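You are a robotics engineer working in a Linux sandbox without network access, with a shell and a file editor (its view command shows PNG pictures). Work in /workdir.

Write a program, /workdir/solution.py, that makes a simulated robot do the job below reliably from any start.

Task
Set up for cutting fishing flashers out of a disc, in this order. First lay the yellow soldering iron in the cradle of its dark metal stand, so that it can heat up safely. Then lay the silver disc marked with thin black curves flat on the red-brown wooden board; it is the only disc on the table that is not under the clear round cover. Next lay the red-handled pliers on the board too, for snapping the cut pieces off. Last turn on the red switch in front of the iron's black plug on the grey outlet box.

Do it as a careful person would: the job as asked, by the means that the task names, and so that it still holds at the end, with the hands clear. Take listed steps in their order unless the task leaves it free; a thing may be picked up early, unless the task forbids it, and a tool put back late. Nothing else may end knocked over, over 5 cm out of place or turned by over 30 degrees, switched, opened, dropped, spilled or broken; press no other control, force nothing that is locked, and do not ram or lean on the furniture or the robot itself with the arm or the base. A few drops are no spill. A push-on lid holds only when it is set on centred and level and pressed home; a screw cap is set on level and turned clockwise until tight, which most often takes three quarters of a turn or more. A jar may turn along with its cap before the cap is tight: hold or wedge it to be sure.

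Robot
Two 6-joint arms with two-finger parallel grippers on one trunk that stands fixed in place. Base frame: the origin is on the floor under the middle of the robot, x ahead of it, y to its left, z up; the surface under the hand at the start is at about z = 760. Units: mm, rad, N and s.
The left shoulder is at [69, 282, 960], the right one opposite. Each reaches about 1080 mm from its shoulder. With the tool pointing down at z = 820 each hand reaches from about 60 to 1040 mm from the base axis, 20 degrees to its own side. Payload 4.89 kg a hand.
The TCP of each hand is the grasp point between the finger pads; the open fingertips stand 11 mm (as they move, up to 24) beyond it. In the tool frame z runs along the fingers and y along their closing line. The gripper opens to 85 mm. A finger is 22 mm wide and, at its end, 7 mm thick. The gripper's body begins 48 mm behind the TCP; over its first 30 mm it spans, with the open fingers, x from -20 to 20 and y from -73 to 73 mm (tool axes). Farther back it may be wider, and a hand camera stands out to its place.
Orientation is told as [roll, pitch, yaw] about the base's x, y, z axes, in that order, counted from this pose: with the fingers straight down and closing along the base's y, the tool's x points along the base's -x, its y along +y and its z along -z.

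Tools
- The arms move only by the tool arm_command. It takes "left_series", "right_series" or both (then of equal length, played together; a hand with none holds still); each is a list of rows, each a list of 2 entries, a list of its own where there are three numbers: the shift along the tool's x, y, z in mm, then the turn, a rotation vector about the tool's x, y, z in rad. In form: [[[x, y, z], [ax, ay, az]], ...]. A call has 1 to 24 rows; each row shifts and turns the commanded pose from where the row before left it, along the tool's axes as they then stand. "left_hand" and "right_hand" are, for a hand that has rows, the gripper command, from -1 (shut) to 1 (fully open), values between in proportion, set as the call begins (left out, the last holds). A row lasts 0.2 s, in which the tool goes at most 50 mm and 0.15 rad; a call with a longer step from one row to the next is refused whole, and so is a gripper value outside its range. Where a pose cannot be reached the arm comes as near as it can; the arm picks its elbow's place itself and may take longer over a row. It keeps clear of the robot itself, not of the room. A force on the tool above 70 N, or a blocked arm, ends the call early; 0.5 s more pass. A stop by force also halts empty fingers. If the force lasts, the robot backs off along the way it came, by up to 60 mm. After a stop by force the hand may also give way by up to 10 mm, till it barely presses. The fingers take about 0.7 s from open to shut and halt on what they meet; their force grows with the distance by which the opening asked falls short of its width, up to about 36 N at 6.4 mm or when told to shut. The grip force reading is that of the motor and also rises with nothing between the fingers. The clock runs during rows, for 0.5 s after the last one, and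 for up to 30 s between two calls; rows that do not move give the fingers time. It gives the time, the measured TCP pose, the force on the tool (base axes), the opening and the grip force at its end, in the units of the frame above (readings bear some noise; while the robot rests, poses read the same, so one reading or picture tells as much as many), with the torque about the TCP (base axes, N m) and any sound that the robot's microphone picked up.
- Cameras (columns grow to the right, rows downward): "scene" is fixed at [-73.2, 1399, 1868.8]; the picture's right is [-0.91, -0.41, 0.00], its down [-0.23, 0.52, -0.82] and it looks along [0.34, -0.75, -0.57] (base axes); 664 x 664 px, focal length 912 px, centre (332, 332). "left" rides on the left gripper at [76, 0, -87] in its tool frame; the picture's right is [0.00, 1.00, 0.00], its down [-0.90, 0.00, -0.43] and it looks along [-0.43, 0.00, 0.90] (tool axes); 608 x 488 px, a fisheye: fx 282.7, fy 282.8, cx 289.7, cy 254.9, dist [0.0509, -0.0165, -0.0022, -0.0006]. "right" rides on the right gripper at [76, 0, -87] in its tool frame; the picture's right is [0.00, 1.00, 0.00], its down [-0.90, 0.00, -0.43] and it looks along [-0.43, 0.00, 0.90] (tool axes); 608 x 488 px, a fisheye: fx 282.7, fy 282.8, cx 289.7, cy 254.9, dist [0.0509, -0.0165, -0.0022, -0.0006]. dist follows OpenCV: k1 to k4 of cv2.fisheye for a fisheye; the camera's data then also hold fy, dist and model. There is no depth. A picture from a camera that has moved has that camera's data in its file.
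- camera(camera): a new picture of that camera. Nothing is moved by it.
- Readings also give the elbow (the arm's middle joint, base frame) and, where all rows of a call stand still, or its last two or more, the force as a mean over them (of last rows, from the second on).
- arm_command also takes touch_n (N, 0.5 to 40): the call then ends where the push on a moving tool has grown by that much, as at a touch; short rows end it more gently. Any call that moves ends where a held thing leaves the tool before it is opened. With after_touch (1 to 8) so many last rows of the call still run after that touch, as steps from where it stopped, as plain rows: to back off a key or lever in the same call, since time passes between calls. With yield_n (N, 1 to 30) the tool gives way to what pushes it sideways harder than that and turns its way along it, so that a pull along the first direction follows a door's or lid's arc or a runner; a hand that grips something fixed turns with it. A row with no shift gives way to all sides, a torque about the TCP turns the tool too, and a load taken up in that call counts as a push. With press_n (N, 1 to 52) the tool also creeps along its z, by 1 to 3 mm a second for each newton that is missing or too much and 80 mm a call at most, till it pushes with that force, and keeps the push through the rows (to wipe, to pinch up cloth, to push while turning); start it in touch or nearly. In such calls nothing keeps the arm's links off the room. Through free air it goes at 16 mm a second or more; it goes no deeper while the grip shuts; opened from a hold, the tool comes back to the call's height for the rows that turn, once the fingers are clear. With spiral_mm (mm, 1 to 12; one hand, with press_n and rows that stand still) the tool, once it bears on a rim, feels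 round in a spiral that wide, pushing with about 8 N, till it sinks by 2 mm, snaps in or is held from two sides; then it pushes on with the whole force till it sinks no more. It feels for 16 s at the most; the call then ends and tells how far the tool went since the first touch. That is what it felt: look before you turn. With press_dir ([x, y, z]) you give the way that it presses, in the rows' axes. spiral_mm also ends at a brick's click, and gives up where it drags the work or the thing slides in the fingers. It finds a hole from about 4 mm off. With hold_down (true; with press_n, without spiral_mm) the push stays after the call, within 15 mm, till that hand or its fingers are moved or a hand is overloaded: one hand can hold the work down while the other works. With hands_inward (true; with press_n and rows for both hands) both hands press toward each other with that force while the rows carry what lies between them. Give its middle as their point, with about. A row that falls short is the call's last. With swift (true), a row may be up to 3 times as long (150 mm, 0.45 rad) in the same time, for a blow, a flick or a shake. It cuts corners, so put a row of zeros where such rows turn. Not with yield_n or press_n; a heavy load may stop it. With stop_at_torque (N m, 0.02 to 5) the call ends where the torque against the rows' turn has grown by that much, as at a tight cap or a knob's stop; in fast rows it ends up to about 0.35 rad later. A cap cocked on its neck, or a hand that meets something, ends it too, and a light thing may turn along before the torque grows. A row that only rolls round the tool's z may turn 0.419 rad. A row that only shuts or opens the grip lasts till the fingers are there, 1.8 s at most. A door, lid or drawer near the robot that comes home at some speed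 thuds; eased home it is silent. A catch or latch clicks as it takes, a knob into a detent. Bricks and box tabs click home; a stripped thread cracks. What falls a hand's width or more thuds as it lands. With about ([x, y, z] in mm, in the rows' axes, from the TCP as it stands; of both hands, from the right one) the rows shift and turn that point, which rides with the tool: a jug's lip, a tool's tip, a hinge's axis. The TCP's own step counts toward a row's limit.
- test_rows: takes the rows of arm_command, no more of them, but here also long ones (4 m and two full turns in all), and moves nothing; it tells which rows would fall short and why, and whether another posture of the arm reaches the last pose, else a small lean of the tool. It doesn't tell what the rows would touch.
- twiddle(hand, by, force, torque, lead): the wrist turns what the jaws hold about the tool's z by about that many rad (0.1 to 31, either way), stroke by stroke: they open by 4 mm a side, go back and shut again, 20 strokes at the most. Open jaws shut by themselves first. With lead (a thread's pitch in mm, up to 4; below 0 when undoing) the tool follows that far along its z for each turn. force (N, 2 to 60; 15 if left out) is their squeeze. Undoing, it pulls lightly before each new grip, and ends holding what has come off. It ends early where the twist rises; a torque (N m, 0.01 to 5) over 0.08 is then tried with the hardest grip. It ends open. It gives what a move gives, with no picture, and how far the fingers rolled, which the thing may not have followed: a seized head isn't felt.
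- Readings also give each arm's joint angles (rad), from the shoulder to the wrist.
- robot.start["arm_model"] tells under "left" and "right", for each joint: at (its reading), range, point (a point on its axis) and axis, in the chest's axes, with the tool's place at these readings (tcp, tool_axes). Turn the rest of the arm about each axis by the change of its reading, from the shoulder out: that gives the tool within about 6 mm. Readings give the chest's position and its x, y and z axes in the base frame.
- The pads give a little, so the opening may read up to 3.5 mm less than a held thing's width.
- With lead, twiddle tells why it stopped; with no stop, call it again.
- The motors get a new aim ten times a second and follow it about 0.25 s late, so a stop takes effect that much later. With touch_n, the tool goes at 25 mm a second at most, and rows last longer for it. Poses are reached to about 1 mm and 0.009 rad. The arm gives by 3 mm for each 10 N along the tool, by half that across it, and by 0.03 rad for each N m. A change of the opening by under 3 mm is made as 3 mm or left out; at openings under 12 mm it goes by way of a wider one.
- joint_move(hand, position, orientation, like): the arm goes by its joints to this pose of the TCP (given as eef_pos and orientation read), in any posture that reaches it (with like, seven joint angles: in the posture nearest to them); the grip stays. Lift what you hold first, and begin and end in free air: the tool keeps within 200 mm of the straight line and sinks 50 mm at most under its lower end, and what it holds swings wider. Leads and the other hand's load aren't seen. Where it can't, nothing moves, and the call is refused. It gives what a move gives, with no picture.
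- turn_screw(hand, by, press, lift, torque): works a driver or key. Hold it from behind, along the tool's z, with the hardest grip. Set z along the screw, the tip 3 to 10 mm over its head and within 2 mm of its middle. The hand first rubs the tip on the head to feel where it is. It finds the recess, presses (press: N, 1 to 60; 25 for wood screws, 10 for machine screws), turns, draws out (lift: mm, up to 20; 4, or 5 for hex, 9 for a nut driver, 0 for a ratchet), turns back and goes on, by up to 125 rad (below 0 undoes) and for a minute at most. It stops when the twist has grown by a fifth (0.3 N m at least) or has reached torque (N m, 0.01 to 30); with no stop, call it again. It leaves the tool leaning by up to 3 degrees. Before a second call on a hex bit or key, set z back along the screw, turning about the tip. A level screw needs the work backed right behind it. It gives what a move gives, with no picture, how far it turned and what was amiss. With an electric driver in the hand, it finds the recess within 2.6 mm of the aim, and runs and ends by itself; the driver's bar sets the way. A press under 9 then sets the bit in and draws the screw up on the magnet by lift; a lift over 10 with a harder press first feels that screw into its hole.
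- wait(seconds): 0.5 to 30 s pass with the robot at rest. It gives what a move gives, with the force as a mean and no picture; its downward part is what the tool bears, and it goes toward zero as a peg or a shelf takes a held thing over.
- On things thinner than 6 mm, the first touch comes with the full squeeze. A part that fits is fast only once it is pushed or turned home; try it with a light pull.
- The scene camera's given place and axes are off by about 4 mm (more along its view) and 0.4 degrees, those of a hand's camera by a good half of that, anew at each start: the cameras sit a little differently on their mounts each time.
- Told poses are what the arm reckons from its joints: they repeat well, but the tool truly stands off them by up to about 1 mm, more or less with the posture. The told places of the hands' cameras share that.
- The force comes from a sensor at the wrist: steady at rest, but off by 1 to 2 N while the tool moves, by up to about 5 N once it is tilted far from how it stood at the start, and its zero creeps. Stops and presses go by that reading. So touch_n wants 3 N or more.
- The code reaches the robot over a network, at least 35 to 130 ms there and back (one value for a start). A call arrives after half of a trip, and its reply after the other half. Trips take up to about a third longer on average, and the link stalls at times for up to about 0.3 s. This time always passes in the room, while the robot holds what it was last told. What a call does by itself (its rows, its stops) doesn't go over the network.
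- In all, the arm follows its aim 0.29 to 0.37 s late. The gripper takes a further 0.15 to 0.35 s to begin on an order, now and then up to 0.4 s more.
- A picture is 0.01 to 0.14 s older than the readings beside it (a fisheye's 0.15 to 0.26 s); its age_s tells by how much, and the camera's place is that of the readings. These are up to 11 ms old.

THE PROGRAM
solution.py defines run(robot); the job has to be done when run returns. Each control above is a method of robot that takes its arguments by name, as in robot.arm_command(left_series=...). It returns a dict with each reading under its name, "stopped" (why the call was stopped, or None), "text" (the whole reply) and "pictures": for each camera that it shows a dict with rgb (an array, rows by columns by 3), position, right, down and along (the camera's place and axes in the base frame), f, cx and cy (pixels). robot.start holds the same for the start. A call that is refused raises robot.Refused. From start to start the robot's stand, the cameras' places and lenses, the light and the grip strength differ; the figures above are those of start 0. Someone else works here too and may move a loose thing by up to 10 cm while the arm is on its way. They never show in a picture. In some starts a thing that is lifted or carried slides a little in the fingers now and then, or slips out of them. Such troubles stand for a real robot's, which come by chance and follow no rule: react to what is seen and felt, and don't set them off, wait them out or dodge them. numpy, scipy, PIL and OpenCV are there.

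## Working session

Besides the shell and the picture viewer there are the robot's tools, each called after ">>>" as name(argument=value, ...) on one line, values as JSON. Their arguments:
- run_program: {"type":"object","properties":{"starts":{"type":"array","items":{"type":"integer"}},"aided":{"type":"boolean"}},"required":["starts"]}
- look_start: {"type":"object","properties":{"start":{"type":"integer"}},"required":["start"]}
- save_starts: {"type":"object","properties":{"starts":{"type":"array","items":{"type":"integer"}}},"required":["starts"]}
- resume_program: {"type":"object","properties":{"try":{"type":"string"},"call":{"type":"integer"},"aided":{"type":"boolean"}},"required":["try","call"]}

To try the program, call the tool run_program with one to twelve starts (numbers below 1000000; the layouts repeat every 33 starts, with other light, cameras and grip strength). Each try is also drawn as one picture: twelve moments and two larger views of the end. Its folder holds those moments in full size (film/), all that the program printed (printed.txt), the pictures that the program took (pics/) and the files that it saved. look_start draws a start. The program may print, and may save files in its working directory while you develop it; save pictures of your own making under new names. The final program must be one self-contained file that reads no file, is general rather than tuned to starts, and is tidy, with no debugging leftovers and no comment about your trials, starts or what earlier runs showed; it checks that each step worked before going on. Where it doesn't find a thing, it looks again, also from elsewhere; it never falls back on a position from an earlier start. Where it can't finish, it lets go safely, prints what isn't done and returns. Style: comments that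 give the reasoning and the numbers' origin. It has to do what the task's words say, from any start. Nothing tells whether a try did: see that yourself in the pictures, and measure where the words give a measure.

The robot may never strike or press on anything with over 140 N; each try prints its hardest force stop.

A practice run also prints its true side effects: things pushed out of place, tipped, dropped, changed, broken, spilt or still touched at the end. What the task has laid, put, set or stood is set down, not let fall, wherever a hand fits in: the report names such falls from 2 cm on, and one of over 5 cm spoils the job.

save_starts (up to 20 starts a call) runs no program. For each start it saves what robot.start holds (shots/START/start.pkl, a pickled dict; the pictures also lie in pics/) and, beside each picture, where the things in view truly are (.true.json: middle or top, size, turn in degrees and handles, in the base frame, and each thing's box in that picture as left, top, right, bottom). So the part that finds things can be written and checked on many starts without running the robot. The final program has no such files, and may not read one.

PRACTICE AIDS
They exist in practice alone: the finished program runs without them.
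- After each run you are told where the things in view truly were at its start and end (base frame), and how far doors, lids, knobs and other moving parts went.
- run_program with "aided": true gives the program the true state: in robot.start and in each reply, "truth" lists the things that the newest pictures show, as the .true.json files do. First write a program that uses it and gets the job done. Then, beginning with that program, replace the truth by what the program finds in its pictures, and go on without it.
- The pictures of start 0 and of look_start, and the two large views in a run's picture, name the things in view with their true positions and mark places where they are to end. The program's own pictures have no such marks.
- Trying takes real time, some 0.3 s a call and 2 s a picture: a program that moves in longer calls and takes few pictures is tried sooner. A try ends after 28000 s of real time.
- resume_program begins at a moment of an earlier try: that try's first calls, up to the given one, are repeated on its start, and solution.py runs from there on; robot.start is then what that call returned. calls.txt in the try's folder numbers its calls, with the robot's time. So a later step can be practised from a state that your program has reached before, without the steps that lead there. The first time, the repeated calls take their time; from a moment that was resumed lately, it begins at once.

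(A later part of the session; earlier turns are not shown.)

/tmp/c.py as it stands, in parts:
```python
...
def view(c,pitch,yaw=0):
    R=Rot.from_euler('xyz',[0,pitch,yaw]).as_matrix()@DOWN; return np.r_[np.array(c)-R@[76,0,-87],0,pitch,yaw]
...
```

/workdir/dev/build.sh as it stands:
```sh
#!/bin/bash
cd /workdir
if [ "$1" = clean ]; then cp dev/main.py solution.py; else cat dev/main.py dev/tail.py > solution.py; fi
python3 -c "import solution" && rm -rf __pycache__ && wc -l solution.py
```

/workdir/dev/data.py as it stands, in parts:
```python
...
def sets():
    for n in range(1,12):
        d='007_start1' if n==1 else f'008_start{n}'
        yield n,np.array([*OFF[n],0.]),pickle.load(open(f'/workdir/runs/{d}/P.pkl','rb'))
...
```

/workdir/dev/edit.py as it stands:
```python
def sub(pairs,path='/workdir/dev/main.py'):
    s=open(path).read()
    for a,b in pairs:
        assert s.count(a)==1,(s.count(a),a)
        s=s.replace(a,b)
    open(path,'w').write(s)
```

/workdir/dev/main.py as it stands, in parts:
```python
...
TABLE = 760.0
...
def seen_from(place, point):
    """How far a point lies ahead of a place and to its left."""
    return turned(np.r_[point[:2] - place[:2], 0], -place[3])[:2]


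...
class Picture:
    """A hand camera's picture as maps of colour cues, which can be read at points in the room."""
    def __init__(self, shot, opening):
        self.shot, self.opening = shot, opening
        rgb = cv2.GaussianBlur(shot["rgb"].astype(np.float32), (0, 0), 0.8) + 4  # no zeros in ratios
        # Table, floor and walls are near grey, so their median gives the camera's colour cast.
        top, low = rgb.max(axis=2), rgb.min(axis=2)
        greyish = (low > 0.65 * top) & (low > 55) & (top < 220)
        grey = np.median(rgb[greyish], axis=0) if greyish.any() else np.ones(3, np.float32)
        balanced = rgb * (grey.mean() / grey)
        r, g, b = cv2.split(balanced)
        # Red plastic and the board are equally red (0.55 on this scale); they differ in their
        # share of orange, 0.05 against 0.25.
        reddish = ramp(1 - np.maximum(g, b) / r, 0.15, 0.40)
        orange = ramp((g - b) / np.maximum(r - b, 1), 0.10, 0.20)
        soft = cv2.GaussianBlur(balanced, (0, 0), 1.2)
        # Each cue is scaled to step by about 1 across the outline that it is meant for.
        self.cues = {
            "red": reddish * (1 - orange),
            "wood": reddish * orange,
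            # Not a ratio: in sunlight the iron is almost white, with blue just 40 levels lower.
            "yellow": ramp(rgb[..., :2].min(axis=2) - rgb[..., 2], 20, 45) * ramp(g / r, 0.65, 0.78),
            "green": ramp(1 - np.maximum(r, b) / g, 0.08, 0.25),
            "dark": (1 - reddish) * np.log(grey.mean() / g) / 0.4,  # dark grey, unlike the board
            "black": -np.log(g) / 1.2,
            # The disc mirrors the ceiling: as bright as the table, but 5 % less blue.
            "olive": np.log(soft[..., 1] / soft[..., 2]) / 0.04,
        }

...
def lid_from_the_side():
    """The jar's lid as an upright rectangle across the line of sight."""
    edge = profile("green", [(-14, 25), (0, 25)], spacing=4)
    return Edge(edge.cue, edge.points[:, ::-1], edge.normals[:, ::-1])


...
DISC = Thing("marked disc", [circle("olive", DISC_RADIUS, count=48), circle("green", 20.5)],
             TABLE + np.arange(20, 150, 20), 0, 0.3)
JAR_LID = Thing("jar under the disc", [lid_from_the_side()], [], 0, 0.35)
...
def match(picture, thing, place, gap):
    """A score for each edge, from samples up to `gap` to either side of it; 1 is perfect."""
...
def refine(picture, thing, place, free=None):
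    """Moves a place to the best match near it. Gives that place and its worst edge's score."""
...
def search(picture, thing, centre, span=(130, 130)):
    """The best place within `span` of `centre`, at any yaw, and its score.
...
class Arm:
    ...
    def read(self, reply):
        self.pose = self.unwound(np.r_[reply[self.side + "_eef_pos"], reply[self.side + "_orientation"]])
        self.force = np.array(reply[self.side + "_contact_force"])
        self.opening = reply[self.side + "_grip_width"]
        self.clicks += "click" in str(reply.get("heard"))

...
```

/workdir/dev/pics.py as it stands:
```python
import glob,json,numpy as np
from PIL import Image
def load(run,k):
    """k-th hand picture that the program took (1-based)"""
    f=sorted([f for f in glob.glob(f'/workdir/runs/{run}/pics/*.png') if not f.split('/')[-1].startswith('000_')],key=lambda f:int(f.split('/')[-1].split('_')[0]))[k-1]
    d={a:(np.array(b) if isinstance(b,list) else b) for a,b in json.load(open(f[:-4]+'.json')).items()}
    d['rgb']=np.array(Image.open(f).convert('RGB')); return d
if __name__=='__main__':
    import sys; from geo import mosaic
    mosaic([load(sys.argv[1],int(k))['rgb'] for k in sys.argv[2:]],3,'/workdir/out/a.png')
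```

View /workdir/out/a.png

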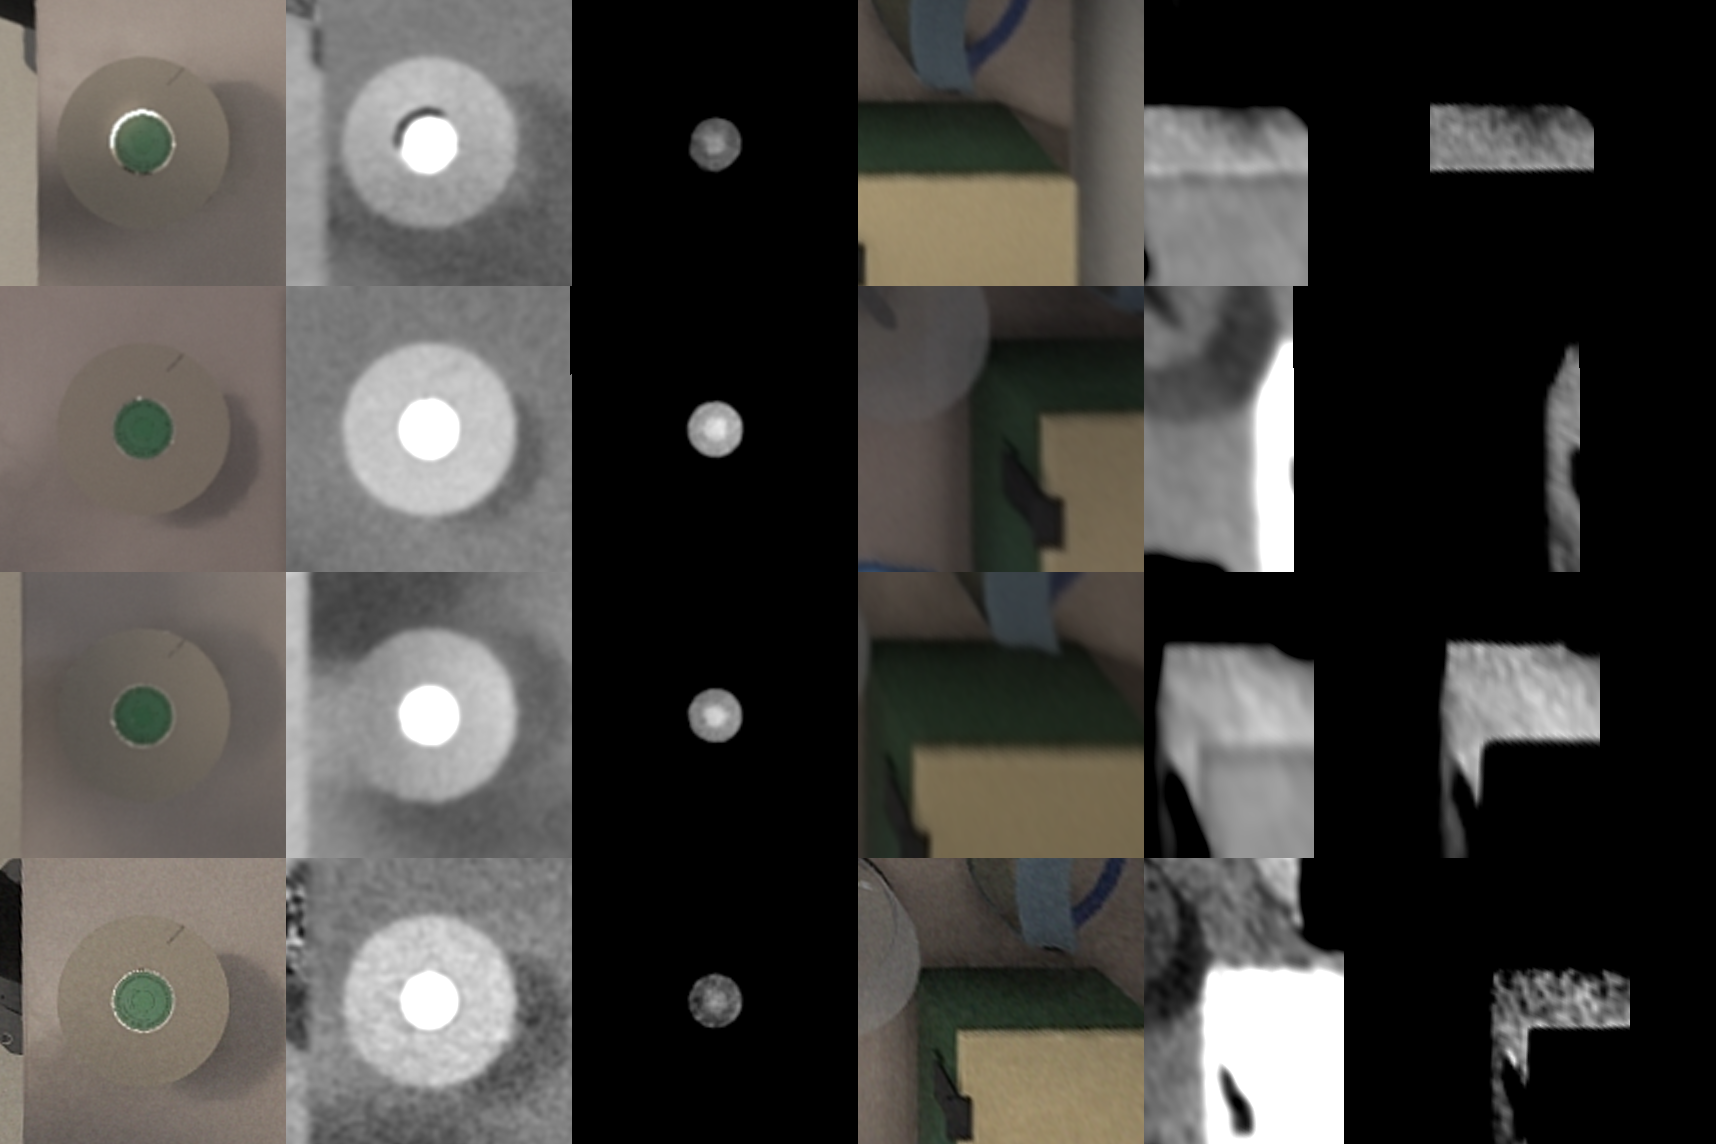

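```bash
cd /workdir && sed -i 's|ramp(1 - np.maximum(r, b) / g, 0.08, 0.25)|ramp(1 - np.maximum(r, b) / g, 0.03, 0.13)|' dev/main.py && cat > /tmp/t.py <<'E'
import sys,time; sys.path.insert(0,'/workdir/dev')
from pics import load; from main import *; from geo import *; from data import *
np.set_printoptions(suppress=True,precision=2,linewidth=200)
for r,n,kk in (('013_start1',1,11),('014_start3',3,11),('014_start5',5,12),('014_start6',6,11)):
    c=np.r_[np.array([410,270])+OFF[n],847,0,0]; o=[]
    for k in (2,1,kk):
        s=load(r,k); p=Picture(s,85)
        if k!=1: pl,sc=refine(p,DISC,c)
        else: pl,sc=search(p,DISC,(c[0]+400,c[1]+300))
        o+=[(pl-c)[:3].round(1),match(p,DISC,pl,7.5)]
    for k in (kk+1,kk+2):
        p=Picture(load(r,k),35.5); t=c[:2]-p.shot['position'][:2]
        lid,sc=refine(p,JAR_LID,np.r_[c[:2],846,np.arctan2(*t[::-1]),0]); o+=[seen_from(lid,c).round(1),round(lid[2]-846,1),round(sc,2)]
    print(r,*o)
for n,off,P in sets():
    c=np.r_[np.array([410,270,847])+off,0,0]; o=[]
    for k in ('svL','disc0'):
        p=Picture(P[k],85); pl,sc=refine(p,DISC,c); o+=[(pl-c)[:3].round(1),match(p,DISC,pl,7.5)]
    for k in ('disc1',):
        p=Picture(P[k],35.5); t=c[:2]-p.shot['position'][:2]
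        lid,sc=refine(p,JAR_LID,np.r_[c[:2],846,np.arctan2(*t[::-1]),0]); o+=[seen_from(lid,c).round(1),round(lid[2]-846,1),round(sc,2)]
    print(n,*o)
E
python3 /tmp/t.py
```

```text
013_start1 [-2.4  0.7 -6. ] [0.8  0.95] [434.2 287.8  65.8] [0.32 0.42] [ 0.2  0.2 -1.3] [0.96 1.  ] [-1.6  1.5] -0.9 0.87 [-1.1  1.9] -1.9 0.89
014_start3 [-1.1 -2.7  5.3] [0.94 0.99] [386.6 422.   17. ] [0.39 0.38] [-0.7 -2.5  6.5] [0.97 1.  ] [-0.1 -0.3] 0.6 0.87 [ 3.  -1.3] 0.8 0.88
014_start5 [ 1.6 -0.4 -4.7] [0.73 1.  ] [523.1 427.  -48.5] [0.32 0.28] [ 2.5 -1.1  2.7] [0.91 1.  ] [ 1.5 -1.9] 0.4 0.88 [ 0.7 -1.7] -0.2 0.91
014_start6 [-3.4 -2.9 -4.3] [0.93 0.96] [436.2 335.   30.4] [0.48 0.41] [-1.1 -2.6 -1.1] [0.94 1.  ] [5.8 1.6] 2.2 0.86 [0.9 1.7] 1.1 0.88
1 [ 3.8 -0.1 -3.7] [0.63 0.59] [-0.4  0.9 -2.2] [0.99 1.  ] [-32.1 -16.7] 7.5 0.17
2 [-4.1 -2.3 -3.2] [0.82 0.98] [-2.7 -0.9 -0.2] [0.92 1.  ] [-6.5  3.8] -10.6 0.72
3 [-1.9 -1.3  1.1] [0.92 0.78] [-0.1 -3.3  6.6] [0.97 1.  ] [ 4.4 -2.3] -7.8 0.13
4 [ 0.8  0.7 -0.4] [0.85 0.04] [ 0.3  0.1 -3.2] [0.98 1.  ] [-6.7 -8.4] 12.0 0.12
5 [ 0.2  0.  -5.2] [0.67 0.97] [2.8 0.1 0.9] [1. 1.] [ 3.9 -2.3] -10.1 0.65
6 [ 0.1 -2.5 -0.6] [0.85 0.53] [-1.8 -1.2 -0.9] [0.95 1.  ] [5.7 2. ] -7.8 0.67
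7 [-4.7 -1.9 -3.2] [0.66 0.95] [-2.7 -0.  -0.3] [0.99 1.  ] [-5.8 -7.9] 11.4 0.1
8 [-5.4 -3.2 -7.8] [0.54 0.97] [ 0.6 -1.3 -1.5] [0.99 1.  ] [ 2.2 -2.2] -9.5 0.65
9 [-4.8  3.2 -1.4] [0.69 0.96] [-0.2  2.   4.3] [0.98 1.  ] [-47.   -7.7] 3.8 0.16
10 [ 0.1 -1.9 -7.8] [0.66 0.95] [ 3.6 -0.5 -1.2] [0.97 1.  ] [-8.4 -2.9] -11.2 0.63
11 [10.5 -0.4 11.9] [0.43 0.77] [-2.4  1.3 -1.5] [0.98 1.  ] [-16.8 -14. ] 9.4 0.13
```

```bash
cd /workdir && python3 - <<'E'
import sys; sys.path.insert(0,'/workdir/dev')
from edit import sub
sub([("TABLE + np.arange(20, 150, 20), 0, 0.3)","TABLE + np.arange(20, 150, 20), 0, 0.55)"),
("[lid_from_the_side()], [], 0, 0.35)","[lid_from_the_side()], [], 0, 0.5)"),
("               [TABLE + 46], 2 * np.pi, 0.45)","               [TABLE + 46], 2 * np.pi, 0.52)"),
('''            # Its distance follows only from its apparent size, and so is less sure than its bearing.
            if score < JAR_LID.enough or np.any(np.abs(seen_from(lid, disc)) > (30, 10)):''',
'''            # Its distance follows only from its apparent size, and so is less sure than its bearing.
            if score < JAR_LID.enough or np.any(np.abs(seen_from(lid, disc)) > (20, 10)):''')])
E
dev/build.sh
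cat > dev/summ.py <<'E'
"""brief: setbacks, number of pictures, min scores per run folder prefix"""
import sys,glob,re
for d in sorted(glob.glob(f'/workdir/runs/{sys.argv[1]}_*')):
    try: L=open(d+'/log.txt').read().split('\n')
    except FileNotFoundError: print(d,'no log'); continue
    npic=sum('PICTURE' in l for l in L); mins={}
    for l in L:
        m=re.search(r'(search|refine) (.*?) (130 )?\[.*s=(-?[\d.]+)',l)
        if m and ' 420 ' not in l and 'collar' not in l: mins.setdefault(m[2].split()[-1] if 'jar' not in m[2] else 'lid',[]).append(float(m[4]))
        m=re.search(r'match wooden board (-?[\d.]+)',l)
        if m: mins.setdefault('cb',[]).append(float(m[1]))
    print(d.split('/')[-1],'pics',npic,' '.join(f'{k}={min(v):.2f}' for k,v in mins.items()),'|',open(d+'/printed.txt').read().strip().replace('\n',' / ').replace('Setback while trying to ',''))
E
```

```text
897 solution.py
```

>>> run_program(starts=[40,41,42,43,44,45,46,47])

```text
start 40: the program ran to its end; ended at 349 s after 164 calls; force stops 0; side effects: none; picture: runs/015_start40/film.png
truly, at the start (base frame, mm): soldering iron middle [762.0, 153.0, 782.0], turned -90.0 degrees; iron stand cradle top [550.0, 40.0, 784.0], turned -90.0 degrees; marked disc middle [460.0, 320.0, 847.0], turned -90.0 degrees; teak board middle [750.0, 385.0, 766.0], turned -90.0 degrees; pliers middle [673.0, -343.0, 768.0], turned -72.0 degrees; first outlet switch middle [801.0, -197.0, 802.0], turned to -14.0 degrees (shut -14.0, open 14.0); bead jar lid middle [460.0, 320.0, 839.0], turned -90.0 degrees; bead jar middle [460.0, 320.0, 801.0], turned -90.0 degrees; brass wool middle [655.0, -165.0, 785.0], turned -70.0 degrees; tip cleaner pot middle [655.0, -165.0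, 779.0], turned -70.0 degrees; iron stand middle [550.0, 50.0, 787.0], turned -90.0 degrees; second outlet switch middle [801.0, -300.0, 802.0], turned to -14.0 degrees (shut -14.0, open 14.0); soldering iron plug middle [875.0, -197.0, 827.0], turned -90.0 degrees; fume fan plug middle [875.0, -300.0, 827.0], turned -90.0 degrees; third outlet switch middle [801.0, -403.0, 802.0], turned to -14.0 degrees (shut -14.0, open 14.0); steel dish middle [665.0, 700.0, 771.0], turned -87.0 degrees
truly, at the end (base frame, mm): soldering iron middle [550.0, 35.0, 801.0], turned -90.0 degrees; iron stand cradle top [550.0, 40.0, 784.0], turned -90.0 degrees; marked disc middle [718.0, 453.0, 773.0], turned -75.0 degrees; teak board middle [751.0, 385.0, 766.0], turned -90.0 degrees; pliers middle [696.0, 294.0, 780.0], turned -135.0 degrees; first outlet switch middle [803.0, -197.0, 802.0], turned to 14.0 degrees (shut -14.0, open 14.0); bead jar lid middle [460.0, 320.0, 839.0], turned -90.0 degrees; bead jar middle [460.0, 320.0, 801.0], turned -90.0 degrees; steel dish middle [665.0, 700.0, 771.0], turned -87.0 degrees; pierced flasher leaf middle [666.0, 700.0, 765.0], turned -85.0 degrees
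truly, parts that move: first outlet switch turns from -14 (shut) to 14 (open) degrees: -14 at the start, -14 to 14 on the way, 14 at the end; second outlet switch turns from -14 (shut) to 14 (open) degrees: -14 at the start, -14 to -14 on the way, -14 at the end; third outlet switch turns from -14 (shut) to 14 (open) degrees: -14 at the start, -14 to -14 on the way, -14 at the end; fume fan switch turns from -14 (shut) to 14 (open) degrees: -14 at the start, -14 to -14 on the way, -14 at the end; right tackle box latch turns from 0 (shut) to 80 (open) degrees: -0 at the start, -0 to -0 on the way, -0 at the end
Setback while trying to lay the pliers on the board: it slipped out of the fingers.
Setback while trying to lay the pliers on the board: it slipped out of the fingers.
All done.

start 41: the program ran to its end; ended at 222 s after 117 calls; force stops 0; side effects: none; picture: runs/015_start41/film.png
truly, at the start (base frame, mm): soldering iron middle [712.0, 153.0, 782.0], turned -90.0 degrees; iron stand cradle top [500.0, 40.0, 784.0], turned -90.0 degrees; marked disc middle [410.0, 320.0, 847.0], turned -90.0 degrees; teak board middle [700.0, 385.0, 766.0], turned -90.0 degrees; pliers middle [623.0, -343.0, 768.0], turned -72.0 degrees; first outlet switch middle [751.0, -197.0, 802.0], turned to -14.0 degrees (shut -14.0, open 14.0); bead jar lid middle [410.0, 320.0, 839.0], turned -90.0 degrees; brass wool middle [605.0, -165.0, 785.0], turned -70.0 degrees; tip cleaner pot middle [605.0, -165.0, 779.0], turned -70.0 degrees; bead jar middle [410.0, 320.0, 801.0], turned -90.0 degrees; second outlet switch middle [751.0, -300.0, 802.0], turned to -14.0 degrees (shut -14.0, open 14.0); soldering iron plug middle [825.0, -197.0, 827.0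], turned -90.0 degrees; fume fan plug middle [825.0, -300.0, 827.0], turned -90.0 degrees; third outlet switch middle [751.0, -403.0, 802.0], turned to -14.0 degrees (shut -14.0, open 14.0); iron stand middle [500.0, 50.0, 787.0], turned -90.0 degrees; dusty carbon filter middle [919.0, 360.0, 854.0], turned -90.0 degrees
truly, at the end (base frame, mm): soldering iron middle [500.0, 34.0, 801.0], turned -90.0 degrees; iron stand cradle top [500.0, 40.0, 784.0], turned -90.0 degrees; marked disc middle [667.0, 458.0, 773.0], turned -75.0 degrees; teak board middle [700.0, 385.0, 766.0], turned -90.0 degrees; pliers middle [647.0, 296.0, 780.0], turned -134.0 degrees; first outlet switch middle [753.0, -197.0, 802.0], turned to 14.0 degrees (shut -14.0, open 14.0); bead jar lid middle [410.0, 320.0, 839.0], turned -90.0 degrees; bead jar middle [410.0, 320.0, 801.0], turned -90.0 degrees; steel dish middle [615.0, 700.0, 771.0], turned -87.0 degrees; pierced flasher leaf middle [616.0, 700.0, 765.0], turned -85.0 degrees; third outlet switch middle [751.0, -403.0, 802.0], turned to -14.0 degrees (shut -14.0, open 14.0)
truly, parts that move: first outlet switch turns from -14 (shut) to 14 (open) degrees: -14 at the start, -14 to 14 on the way, 14 at the end; second outlet switch turns from -14 (shut) to 14 (open) degrees: -14 at the start, -14 to -14 on the way, -14 at the end; third outlet switch turns from -14 (shut) to 14 (open) degrees: -14 at the start, -14 to -14 on the way, -14 at the end; fume fan switch turns from -14 (shut) to 14 (open) degrees: -14 at the start, -14 to -14 on the way, -14 at the end
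All done.

start 42: the program ran to its end; ended at 264 s after 141 calls; force stops 0; side effects: none; picture: runs/015_start42/film.png
truly, at the start (base frame, mm): soldering iron middle [762.0, 103.0, 782.0], turned -90.0 degrees; iron stand cradle top [550.0, -10.0, 784.0], turned -90.0 degrees; marked disc middle [460.0, 270.0, 847.0], turned -90.0 degrees; teak board middle [750.0, 335.0, 766.0], turned -90.0 degrees; pliers middle [673.0, -393.0, 768.0], turned -72.0 degrees; first outlet switch middle [801.0, -247.0, 802.0], turned to -14.0 degrees (shut -14.0, open 14.0); bead jar lid middle [460.0, 270.0, 839.0], turned -90.0 degrees; brass wool middle [655.0, -215.0, 785.0], turned -70.0 degrees; dusty carbon filter middle [969.0, 310.0, 854.0], turned -90.0 degrees; fume fan switch middle [1010.0, 270.0, 916.0], turned to -14.0 degrees (shut -14.0, open 14.0); tip cleaner pot middle [655.0, -215.0, 779.0], turned -70.0 degrees; bead jar middle [460.0, 270.0, 801.0], turned -90.0 degrees; fume fan middle [998.0, 310.0, 835.0], turned -90.0 degrees; second outlet switch middle [801.0, -350.0, 802.0], turned to -14.0 degrees (shut -14.0, open 14.0); soldering iron plug middle [875.0, -247.0, 827.0], turned -90.0 degrees; fume fan plug middle [875.0, -350.0, 827.0], turned -90.0 degrees
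truly, at the end (base frame, mm): soldering iron middle [550.0, -16.0, 801.0], turned -90.0 degrees; iron stand cradle top [550.0, -10.0, 784.0], turned -90.0 degrees; marked disc middle [717.0, 409.0, 773.0], turned -75.0 degrees; teak board middle [750.0, 335.0, 766.0], turned -90.0 degrees; pliers middle [701.0, 248.0, 780.0], turned -133.0 degrees; first outlet switch middle [803.0, -247.0, 802.0], turned to 14.0 degrees (shut -14.0, open 14.0); bead jar lid middle [460.0, 270.0, 839.0], turned -90.0 degrees; bead jar middle [460.0, 270.0, 801.0], turned -90.0 degrees; steel dish middle [665.0, 650.0, 771.0], turned -87.0 degrees; pierced flasher leaf middle [666.0, 650.0, 765.0], turned -85.0 degrees; red scrap tray middle [470.0, 800.0, 771.0], turned -90.0 degrees; spoilt leaf middle [489.0, 800.0, 765.0], turned 103.0 degrees; brass wool middle [655.0, -215.0, 785.0], turned -71.0 degrees; tip cleaner pot middle [655.0, -215.0, 779.0], turned -70.0 degrees
truly, parts that move: first outlet switch turns from -14 (shut) to 14 (open) degrees: -14 at the start, -14 to 14 on the way, 14 at the end; fume fan switch turns from -14 (shut) to 14 (open) degrees: -14 at the start, -14 to -14 on the way, -14 at the end; second outlet switch turns from -14 (shut) to 14 (open) degrees: -14 at the start, -14 to -14 on the way, -14 at the end; right tackle box latch turns from 0 (shut) to 80 (open) degrees: -0 at the start, -0 to -0 on the way, -0 at the end; third outlet switch turns from -14 (shut) to 14 (open) degrees: -14 at the start, -14 to -14 on the way, -14 at the end
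Setback while trying to lay the pliers on the board: it slipped out of the fingers.
All done.

start 43: the program ran to its end; ended at 219 s after 111 calls; force stops 0; side effects: none; picture: runs/015_start43/film.png
truly, at the start (base frame, mm): soldering iron middle [712.0, 103.0, 782.0], turned -90.0 degrees; iron stand cradle top [500.0, -10.0, 784.0], turned -90.0 degrees; marked disc middle [410.0, 270.0, 847.0], turned -90.0 degrees; teak board middle [700.0, 335.0, 766.0], turned -90.0 degrees; pliers middle [623.0, -393.0, 768.0], turned -72.0 degrees; first outlet switch middle [751.0, -247.0, 802.0], turned to -14.0 degrees (shut -14.0, open 14.0); brass wool middle [605.0, -215.0, 785.0], turned -70.0 degrees; bead jar lid middle [410.0, 270.0, 839.0], turned -90.0 degrees; tip cleaner pot middle [605.0, -215.0, 779.0], turned -70.0 degrees; second outlet switch middle [751.0, -350.0, 802.0], turned to -14.0 degrees (shut -14.0, open 14.0); fume fan switch middle [960.0, 270.0, 916.0], turned to -14.0 degrees (shut -14.0, open 14.0); bead jar middle [410.0, 270.0, 801.0], turned -90.0 degrees; soldering iron plug middle [825.0, -247.0, 827.0], turned -90.0 degrees; dusty carbon filter middle [919.0, 310.0, 854.0], turned -90.0 degrees; fume fan plug middle [825.0, -350.0, 827.0], turned -90.0 degrees; third outlet switch middle [751.0, -453.0, 802.0], turned to -14.0 degrees (shut -14.0, open 14.0)
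truly, at the end (base frame, mm): soldering iron middle [500.0, -17.0, 801.0], turned -90.0 degrees; iron stand cradle top [500.0, -10.0, 784.0], turned -90.0 degrees; marked disc middle [668.0, 409.0, 773.0], turned -74.0 degrees; teak board middle [700.0, 335.0, 766.0], turned -90.0 degrees; pliers middle [645.0, 241.0, 780.0], turned -134.0 degrees; first outlet switch middle [753.0, -247.0, 802.0], turned to 14.0 degrees (shut -14.0, open 14.0); bead jar lid middle [410.0, 270.0, 839.0], turned -90.0 degrees; bead jar middle [410.0, 270.0, 801.0], turned -90.0 degrees; steel dish middle [615.0, 650.0, 771.0], turned -87.0 degrees; pierced flasher leaf middle [616.0, 650.0, 765.0], turned -85.0 degrees; third outlet switch middle [751.0, -453.0, 802.0], turned to -14.0 degrees (shut -14.0, open 14.0); brass wool middle [605.0, -215.0, 785.0], turned -70.0 degrees; tip cleaner pot middle [605.0, -215.0, 779.0], turned -70.0 degrees; second outlet switch middle [751.0, -350.0, 802.0], turned to -14.0 degrees (shut -14.0, open 14.0)
truly, parts that move: first outlet switch turns from -14 (shut) to 14 (open) degrees: -14 at the start, -14 to 14 on the way, 14 at the end; second outlet switch turns from -14 (shut) to 14 (open) degrees: -14 at the start, -14 to -14 on the way, -14 at the end; fume fan switch turns from -14 (shut) to 14 (open) degrees: -14 at the start, -14 to -14 on the way, -14 at the end; third outlet switch turns from -14 (shut) to 14 (open) degrees: -14 at the start, -14 to -14 on the way, -14 at the end
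All done.

start 44: the program ran to its end; ended at 212 s after 112 calls; force stops 0; side effects: none; picture: runs/015_start44/film.png
truly, at the start (base frame, mm): soldering iron middle [662.0, 103.0, 782.0], turned -90.0 degrees; iron stand cradle top [450.0, -10.0, 784.0], turned -90.0 degrees; marked disc middle [360.0, 270.0, 847.0], turned -90.0 degrees; teak board middle [650.0, 335.0, 766.0], turned -90.0 degrees; pliers middle [573.0, -393.0, 768.0], turned -72.0 degrees; first outlet switch middle [701.0, -247.0, 802.0], turned to -14.0 degrees (shut -14.0, open 14.0); brass wool middle [555.0, -215.0, 785.0], turned -70.0 degrees; tip cleaner pot middle [555.0, -215.0, 779.0], turned -70.0 degrees; bead jar lid middle [360.0, 270.0, 839.0], turned -90.0 degrees; soldering iron plug middle [775.0, -247.0, 827.0], turned -90.0 degrees; second outlet switch middle [701.0, -350.0, 802.0], turned to -14.0 degrees (shut -14.0, open 14.0); iron stand middle [450.0, 0.0, 787.0], turned -90.0 degrees; bead jar middle [360.0, 270.0, 801.0], turned -90.0 degrees; fume fan plug middle [775.0, -350.0, 827.0], turned -90.0 degrees; fume fan switch middle [910.0, 270.0, 916.0], turned to -14.0 degrees (shut -14.0, open 14.0); dusty carbon filter middle [869.0, 310.0, 854.0], turned -90.0 degrees
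truly, at the end (base frame, mm): soldering iron middle [450.0, -17.0, 801.0], turned -90.0 degrees; iron stand cradle top [450.0, -10.0, 784.0], turned -90.0 degrees; marked disc middle [617.0, 407.0, 773.0], turned -75.0 degrees; teak board middle [650.0, 335.0, 766.0], turned -90.0 degrees; pliers middle [597.0, 242.0, 780.0], turned -135.0 degrees; bead jar lid middle [360.0, 270.0, 839.0], turned -90.0 degrees; bead jar middle [360.0, 270.0, 801.0], turned -90.0 degrees; steel dish middle [565.0, 650.0, 771.0], turned -87.0 degrees; pierced flasher leaf middle [566.0, 650.0, 765.0], turned -85.0 degrees; third outlet switch middle [701.0, -453.0, 802.0], turned to -14.0 degrees (shut -14.0, open 14.0); second outlet switch middle [701.0, -350.0, 802.0], turned to -14.0 degrees (shut -14.0, open 14.0); brass wool middle [555.0, -215.0, 785.0], turned -70.0 degrees; tip cleaner pot middle [555.0, -215.0, 779.0], turned -70.0 degrees; spindle cover middle [715.0, 635.0, 788.0], turned -90.0 degrees; spare disc middle [715.0, 635.0, 771.0], turned -16.0 degrees; spare disc middle [715.0, 635.0, 770.0], turned -53.0 degrees
truly, parts that move: first outlet switch turns from -14 (shut) to 14 (open) degrees: -14 at the start, -14 to 14 on the way, 14 at the end; second outlet switch turns from -14 (shut) to 14 (open) degrees: -14 at the start, -14 to -14 on the way, -14 at the end; fume fan switch turns from -14 (shut) to 14 (open) degrees: -14 at the start, -14 to -14 on the way, -14 at the end; third outlet switch turns from -14 (shut) to 14 (open) degrees: -14 at the start, -14 to -14 on the way, -14 at the end; right tackle box latch turns from 0 (shut) to 80 (open) degrees: -0 at the start, -0 to -0 on the way, -0 at the end
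All done.

start 45: the program ran to its end; ended at 312 s after 178 calls; force stops 0; side effects: none; picture: runs/015_start45/film.png
truly, at the start (base frame, mm): soldering iron middle [762.0, 3.0, 782.0], turned -90.0 degrees; iron stand cradle top [550.0, -110.0, 784.0], turned -90.0 degrees; marked disc middle [460.0, 170.0, 847.0], turned -90.0 degrees; teak board middle [750.0, 235.0, 766.0], turned -90.0 degrees; pliers middle [673.0, -493.0, 768.0], turned -72.0 degrees; first outlet switch middle [801.0, -347.0, 802.0], turned to -14.0 degrees (shut -14.0, open 14.0); bead jar lid middle [460.0, 170.0, 839.0], turned -90.0 degrees; bead jar middle [460.0, 170.0, 801.0], turned -90.0 degrees; brass wool middle [655.0, -315.0, 785.0], turned -70.0 degrees; tip cleaner pot middle [655.0, -315.0, 779.0], turned -70.0 degrees; second outlet switch middle [801.0, -450.0, 802.0], turned to -14.0 degrees (shut -14.0, open 14.0); soldering iron plug middle [875.0, -347.0, 827.0], turned -90.0 degrees; iron stand middle [550.0, -100.0, 787.0], turned -90.0 degrees; fume fan plug middle [875.0, -450.0, 827.0], turned -90.0 degrees; third outlet switch middle [801.0, -553.0, 802.0], turned to -14.0 degrees (shut -14.0, open 14.0)
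truly, at the end (base frame, mm): soldering iron middle [550.0, -119.0, 800.0], turned -90.0 degrees; iron stand cradle top [550.0, -110.0, 784.0], turned -90.0 degrees; marked disc middle [715.0, 310.0, 773.0], turned -75.0 degrees; teak board middle [750.0, 235.0, 766.0], turned -90.0 degrees; pliers middle [696.0, 142.0, 780.0], turned -135.0 degrees; first outlet switch middle [803.0, -347.0, 802.0], turned to 14.0 degrees (shut -14.0, open 14.0); bead jar lid middle [460.0, 170.0, 839.0], turned -90.0 degrees; steel dish middle [665.0, 550.0, 771.0], turned -87.0 degrees; pierced flasher leaf middle [666.0, 550.0, 765.0], turned -85.0 degrees; brass wool middle [655.0, -315.0, 785.0], turned -70.0 degrees; tip cleaner pot middle [655.0, -315.0, 779.0], turned -70.0 degrees; bead jar middle [460.0, 170.0, 801.0], turned -90.0 degrees; rough flasher leaf middle [665.0, 684.0, 761.0], turned -70.0 degrees
truly, parts that move: first outlet switch turns from -14 (shut) to 14 (open) degrees: -14 at the start, -14 to 14 on the way, 14 at the end; second outlet switch turns from -14 (shut) to 14 (open) degrees: -14 at the start, -14 to -14 on the way, -14 at the end; third outlet switch turns from -14 (shut) to 14 (open) degrees: -14 at the start, -14 to -14 on the way, -14 at the end; fume fan switch turns from -14 (shut) to 14 (open) degrees: -14 at the start, -14 to -14 on the way, -14 at the end; right tackle box latch turns from 0 (shut) to 80 (open) degrees: -0 at the start, -0 to -0 on the way, -0 at the end
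Setback while trying to lay the pliers on the board: it slipped out of the fingers.
Setback while trying to lay the pliers on the board: it slipped out of the fingers.
All done.

start 46: the program ran to its end; ended at 316 s after 181 calls; force stops 0; side effects: none; picture: runs/015_start46/film.png
truly, at the start (base frame, mm): soldering iron middle [812.0, 53.0, 782.0], turned -90.0 degrees; iron stand cradle top [600.0, -60.0, 784.0], turned -90.0 degrees; marked disc middle [510.0, 220.0, 847.0], turned -90.0 degrees; teak board middle [800.0, 285.0, 766.0], turned -90.0 degrees; pliers middle [723.0, -443.0, 768.0], turned -72.0 degrees; first outlet switch middle [851.0, -297.0, 802.0], turned to -14.0 degrees (shut -14.0, open 14.0); bead jar lid middle [510.0, 220.0, 839.0], turned -90.0 degrees; brass wool middle [705.0, -265.0, 785.0], turned -70.0 degrees; bead jar middle [510.0, 220.0, 801.0], turned -90.0 degrees; tip cleaner pot middle [705.0, -265.0, 779.0], turned -70.0 degrees; iron stand middle [600.0, -50.0, 787.0], turned -90.0 degrees; second outlet switch middle [851.0, -400.0, 802.0], turned to -14.0 degrees (shut -14.0, open 14.0); soldering iron plug middle [925.0, -297.0, 827.0], turned -90.0 degrees; third outlet switch middle [851.0, -503.0, 802.0], turned to -14.0 degrees (shut -14.0, open 14.0); fume fan plug middle [925.0, -400.0, 827.0], turned -90.0 degrees
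truly, at the end (base frame, mm): soldering iron middle [600.0, -65.0, 801.0], turned -90.0 degrees; iron stand cradle top [600.0, -60.0, 784.0], turned -90.0 degrees; marked disc middle [769.0, 360.0, 773.0], turned -75.0 degrees; teak board middle [800.0, 285.0, 766.0], turned -90.0 degrees; pliers middle [750.0, 199.0, 780.0], turned -134.0 degrees; first outlet switch middle [853.0, -297.0, 802.0], turned to 14.0 degrees (shut -14.0, open 14.0); bead jar lid middle [510.0, 220.0, 839.0], turned -90.0 degrees; bead jar middle [510.0, 220.0, 801.0], turned -90.0 degrees; steel dish middle [715.0, 600.0, 771.0], turned -87.0 degrees; pierced flasher leaf middle [716.0, 600.0, 765.0], turned -85.0 degrees; brass wool middle [705.0, -265.0, 785.0], turned -70.0 degrees
truly, parts that move: first outlet switch turns from -14 (shut) to 14 (open) degrees: -14 at the start, -14 to 14 on the way, 14 at the end; second outlet switch turns from -14 (shut) to 14 (open) degrees: -14 at the start, -14 to -14 on the way, -14 at the end; third outlet switch turns from -14 (shut) to 14 (open) degrees: -14 at the start, -14 to -14 on the way, -14 at the end; fume fan switch turns from -14 (shut) to 14 (open) degrees: -14 at the start, -14 to -14 on the way, -14 at the end; right tackle box latch turns from 0 (shut) to 80 (open) degrees: -0 at the start, -0 to -0 on the way, -0 at the end
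Setback while trying to lay the iron in its stand: it slipped out of the fingers.
Setback while trying to lay the pliers on the board: it slipped out of the fingers.
All done.

start 47: the program ran to its end; ended at 257 s after 128 calls; force stops 0; side effects: none; picture: runs/015_start47/film.png
truly, at the start (base frame, mm): soldering iron middle [762.0, 53.0, 782.0], turned -90.0 degrees; iron stand cradle top [550.0, -60.0, 784.0], turned -90.0 degrees; marked disc middle [460.0, 220.0, 847.0], turned -90.0 degrees; teak board middle [750.0, 285.0, 766.0], turned -90.0 degrees; pliers middle [673.0, -443.0, 768.0], turned -72.0 degrees; first outlet switch middle [801.0, -297.0, 802.0], turned to -14.0 degrees (shut -14.0, open 14.0); bead jar lid middle [460.0, 220.0, 839.0], turned -90.0 degrees; bead jar middle [460.0, 220.0, 801.0], turned -90.0 degrees; brass wool middle [655.0, -265.0, 785.0], turned -70.0 degrees; tip cleaner pot middle [655.0, -265.0, 779.0], turned -70.0 degrees; second outlet switch middle [801.0, -400.0, 802.0], turned to -14.0 degrees (shut -14.0, open 14.0); iron stand middle [550.0, -50.0, 787.0], turned -90.0 degrees; third outlet switch middle [801.0, -503.0, 802.0], turned to -14.0 degrees (shut -14.0, open 14.0); soldering iron plug middle [875.0, -297.0, 827.0], turned -90.0 degrees; fume fan plug middle [875.0, -400.0, 827.0], turned -90.0 degrees; dusty carbon filter middle [969.0, 260.0, 854.0], turned -90.0 degrees
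truly, at the end (base frame, mm): soldering iron middle [550.0, -67.0, 801.0], turned -90.0 degrees; iron stand cradle top [550.0, -60.0, 784.0], turned -90.0 degrees; marked disc middle [715.0, 357.0, 773.0], turned -75.0 degrees; teak board middle [750.0, 285.0, 766.0], turned -90.0 degrees; pliers middle [687.0, 188.0, 780.0], turned -132.0 degrees; first outlet switch middle [803.0, -297.0, 802.0], turned to 14.0 degrees (shut -14.0, open 14.0); bead jar lid middle [460.0, 220.0, 839.0], turned -90.0 degrees; bead jar middle [460.0, 220.0, 801.0], turned -90.0 degrees; steel dish middle [665.0, 600.0, 771.0], turned -87.0 degrees; pierced flasher leaf middle [666.0, 600.0, 765.0], turned -85.0 degrees; brass wool middle [655.0, -265.0, 785.0], turned -70.0 degrees; tip cleaner pot middle [655.0, -265.0, 779.0], turned -70.0 degrees
truly, parts that move: first outlet switch turns from -14 (shut) to 14 (open) degrees: -14 at the start, -14 to 14 on the way, 14 at the end; second outlet switch turns from -14 (shut) to 14 (open) degrees: -14 at the start, -14 to -14 on the way, -14 at the end; third outlet switch turns from -14 (shut) to 14 (open) degrees: -14 at the start, -14 to -14 on the way, -14 at the end; fume fan switch turns from -14 (shut) to 14 (open) degrees: -14 at the start, -14 to -14 on the way, -14 at the end; right tackle box latch turns from 0 (shut) to 80 (open) degrees: -0 at the start, -0 to -0 on the way, -0 at the end
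All done.
```

```bash
cd /workdir
python3 dev/summ.py 015; for n in 40 42 45 46; do echo == $n; grep -B3 -A1 "SETBACK" runs/015_start$n/log.txt | grep -v "refine\|SETBACK" | cut -c1-200; done
```

```text
015_start40 pics 40 board=0.96 stand=0.67 iron=0.84 disc=0.97 lid=0.87 cb=0.66 pliers=0.16 plug=0.72 | lay the pliers on the board: it slipped out of the fingers. / lay the pliers on the board: it slipped out of the fingers. / All done.
015_start41 pics 27 board=0.98 stand=0.66 iron=0.87 disc=0.95 lid=0.88 cb=0.59 pliers=0.87 plug=0.81 | All done.
015_start42 pics 32 board=0.97 stand=0.69 iron=0.62 disc=0.93 lid=0.84 cb=0.61 pliers=0.75 plug=0.82 | lay the pliers on the board: it slipped out of the fingers. / All done.
015_start43 pics 26 board=0.98 stand=0.70 iron=0.73 disc=0.95 lid=0.89 cb=0.61 pliers=0.88 plug=0.83 | All done.
015_start44 pics 26 board=0.98 stand=0.65 iron=0.85 disc=0.97 lid=0.87 cb=0.67 pliers=0.89 plug=0.83 | All done.
015_start45 pics 41 board=0.96 stand=0.66 iron=0.86 disc=0.93 lid=0.85 cb=0.63 pliers=0.00 plug=0.78 | lay the pliers on the board: it slipped out of the fingers. / lay the pliers on the board: it slipped out of the fingers. / All done.
015_start46 pics 43 board=0.96 stand=0.62 iron=0.83 disc=0.90 lid=0.86 cb=0.54 pliers=-0.06 plug=0.82 | lay the iron in its stand: it slipped out of the fingers. / lay the pliers on the board: it slipped out of the fingers. / All done.
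015_start47 pics 30 board=0.94 stand=0.66 iron=0.68 disc=0.89 lid=0.84 cb=0.62 pliers=0.16 plug=0.85 | All done.
== 40
 152.2 R grip 0 -> 50.8 F [ 0.8 -0.3  0. ] 
 154.1 R move [ 679.  -337.9  875. ] [  0.1 -17.4 108. ] {'step': 20} err [ 0.   0.2 -0.1] F [ 0.5 -0.5 -2.3] w 50.8 el 1.66  
 158.3 R move [705.  295.6 875. ] [  0.  -17.2  44.6] {'step': 30} err [  -4.6 -114.7    0.5] F [ 0.7 -0.2 -0.4] w 20.4 el 1.03  stopped in row 19 (right hand): the held thing left the tool; the comm
--
 262.1 R grip 0 -> 52.0 F [0.5 0.2 0.2] 
 264.0 R move [700.8 145.  875. ] [  0.1 -17.3  54.9] {'step': 20} err [ 0.5  0.  -0.4] F [ 0.3  0.1 -3.2] w 52.0 el 1.14  
 265.7 R move [705.3 293.7 875. ] [  0.  -17.2  44.6] {'step': 30} err [-0.6 -5.9 -0.5] F [ 0.3 -0.3 -0.4] w 4.4 el 0.52  stopped in row 5 (right hand): the held thing left the tool; the comma
== 42
 160.4 R grip 0 -> 50.0 F [-1.  -1.5  2.9] 
 162.0 R move [ 683.5 -388.8  875. ] [  0.  -17.2 108. ] {'step': 20} err [-0.3  0.1 -9.5] F [-1.3 -1.  -0.2] w 21.2 el 1.65  stopped in row 5 (right hand): the held thing left the tool; the comma
== 45
 149.9 R grip 0 -> 50.8 F [-1.2 -0.8 -0.1] 
 151.4 R move [ 678. -486.  875.] [ -0.3 -17.  107.7] {'step': 20} err [-0.1  0.4 -0.5] F [-1.2  0.2 -0.7] w 38.8 el 1.62  stopped in row 6 (right hand): the held thing left the tool; the comma
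--
 178.4 R grip 0 -> 51.2 F [-2.3  0.4 -0.1] 
 179.9 R move [ 681.9 -483.2  875. ] [ -0.3 -17.5 105.6] {'step': 20} err [-0.4  0.2 -3.9] F [-1.3 -0.1 -0.3] w 40.5 el 1.62  stopped in row 5 (right hand): the held thing left the tool; the comma
== 46
  35.2 L grip 0 -> 26.4 F [-0.2 -0.1  0.7] 
  36.6 L move [813.2  42.9 865. ] [ -0.1  -0.1 -90.5] {'step': 20} err [ 0.5 -0.1  0. ] F [0.5 0.4 0.2] w 0.0 el 0.84  stopped in row 5 (left hand): the held thing left the tool; the comman
--
 220.8 R grip 0 -> 51.2 F [-1.   1.1  3.1] 
 222.1 R move [ 662.3 -423.3  875. ] [  0.1 -17.4  84.6] {'step': 20} err [ -0.3   0.1 -18.4] F [-0.6  0.6 -0.1] w 25.6 el 1.82  stopped in row 5 (right hand): the held thing left the tool; the comma
```

```bash
cd /workdir && for d in runs/01[345]_*; do echo -n "$(basename $d): "; grep -A1 "R grip 0\|L grip 0 -> [45]" $d/log.txt | grep -v "^--" | sed -E 's/.*grip 0 -> ([0-9.]+) F (\[.*\]).*/\1 \2/; s/.*move.* F (\[.*\]) w ([0-9.]+) .*/-> \1 \2;/' | tr '\n' ' '; echo; done; python3 - <<'E'
import sys; sys.path.insert(0,'/workdir/dev')
from pics import load; from geo import *
import re
def pics(run,pat):
    L=open(f'/workdir/runs/{run}/log.txt').read().split('\n'); out=[]; last=0; want=False
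    for l in L:
        m=re.search(r'PICTURE (\d+)',l)
        if m: last=int(m[1])
        if 'SETBACK' in l: out.append(last)
    return out
for r in ('015_start40','015_start42','015_start45','015_start46'): print(r,pics(r,''))
E
```

```text
013_start1: 52.0 [ 0.  -0.6  0.2] -> [ 0.1 -0.6 -2.5] 52.0; 
014_start3: 51.2 [-0.1  0.8  0.1] -> [ 0.  -0.2 -2.3] 51.2; 
014_start5: 50.8 [ 0.1 -0.2  0.5] -> [ 0.8  0.2 -2.1] 50.8; 
014_start6: 51.1 [-1.2  0.   2.3] -> [-0.2 -0.3 -1.7] 51.1; 
015_start40: 50.8 [ 0.8 -0.3  0. ] -> [ 0.5 -0.5 -2.3] 50.8; 52.0 [0.5 0.2 0.2] -> [ 0.3  0.1 -3.2] 52.0; 51.6 [-0.5  1.7  1.8] -> [ 0.5  1.7 -0.5] 51.6; 
015_start41: 50.8 [-0.4 -0.4  2.5] -> [ 0.   0.4 -1.7] 50.8; 
015_start42: 50.0 [-1.  -1.5  2.9]  162.0 SETBACK it slipped out of the fingers 50.4 [-1.3 -0.4  3.1] -> [-0.6 -0.3 -2.2] 50.4; 
015_start43: 51.2 [ 0.  -0.2  0.9] -> [ 0.  -0.2 -1.4] 51.2; 
015_start44: 51.5 [-1.1  1.   0.1] -> [-0.3  0.4 -2.5] 51.5; 
015_start45: 50.8 [-1.2 -0.8 -0.1]  151.4 SETBACK it slipped out of the fingers 51.2 [-2.3  0.4 -0.1]  179.9 SETBACK it slipped out of the fingers 46.5 [-3.8 -2.2  4.5]  236.9 R grip 80 -> 80.0 F [-1.1 -0.2 -0.2]  50.8 [-0.9 -0.5  0.3] -> [-0.9 -0.3 -2.3] 50.8; 
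015_start46: 46.0 [-5.2  1.4  9.8]  207.1 R grip 80 -> 80.4 F [-0.2  0.6 -0.4]  51.2 [-1.   1.1  3.1]  222.1 SETBACK it slipped out of the fingers 51.2 [-0.4  0.4 -0.1] -> [-1.6  0.7 -2.6] 51.2; 
015_start47: 47.2 [-4.7 -0.8  9.4] -> [ 0.1 -0.6 -1.9] 47.2; 
015_start40 [21, 30]
015_start42 [22]
015_start45 [21, 25]
015_start46 [7, 34]
```

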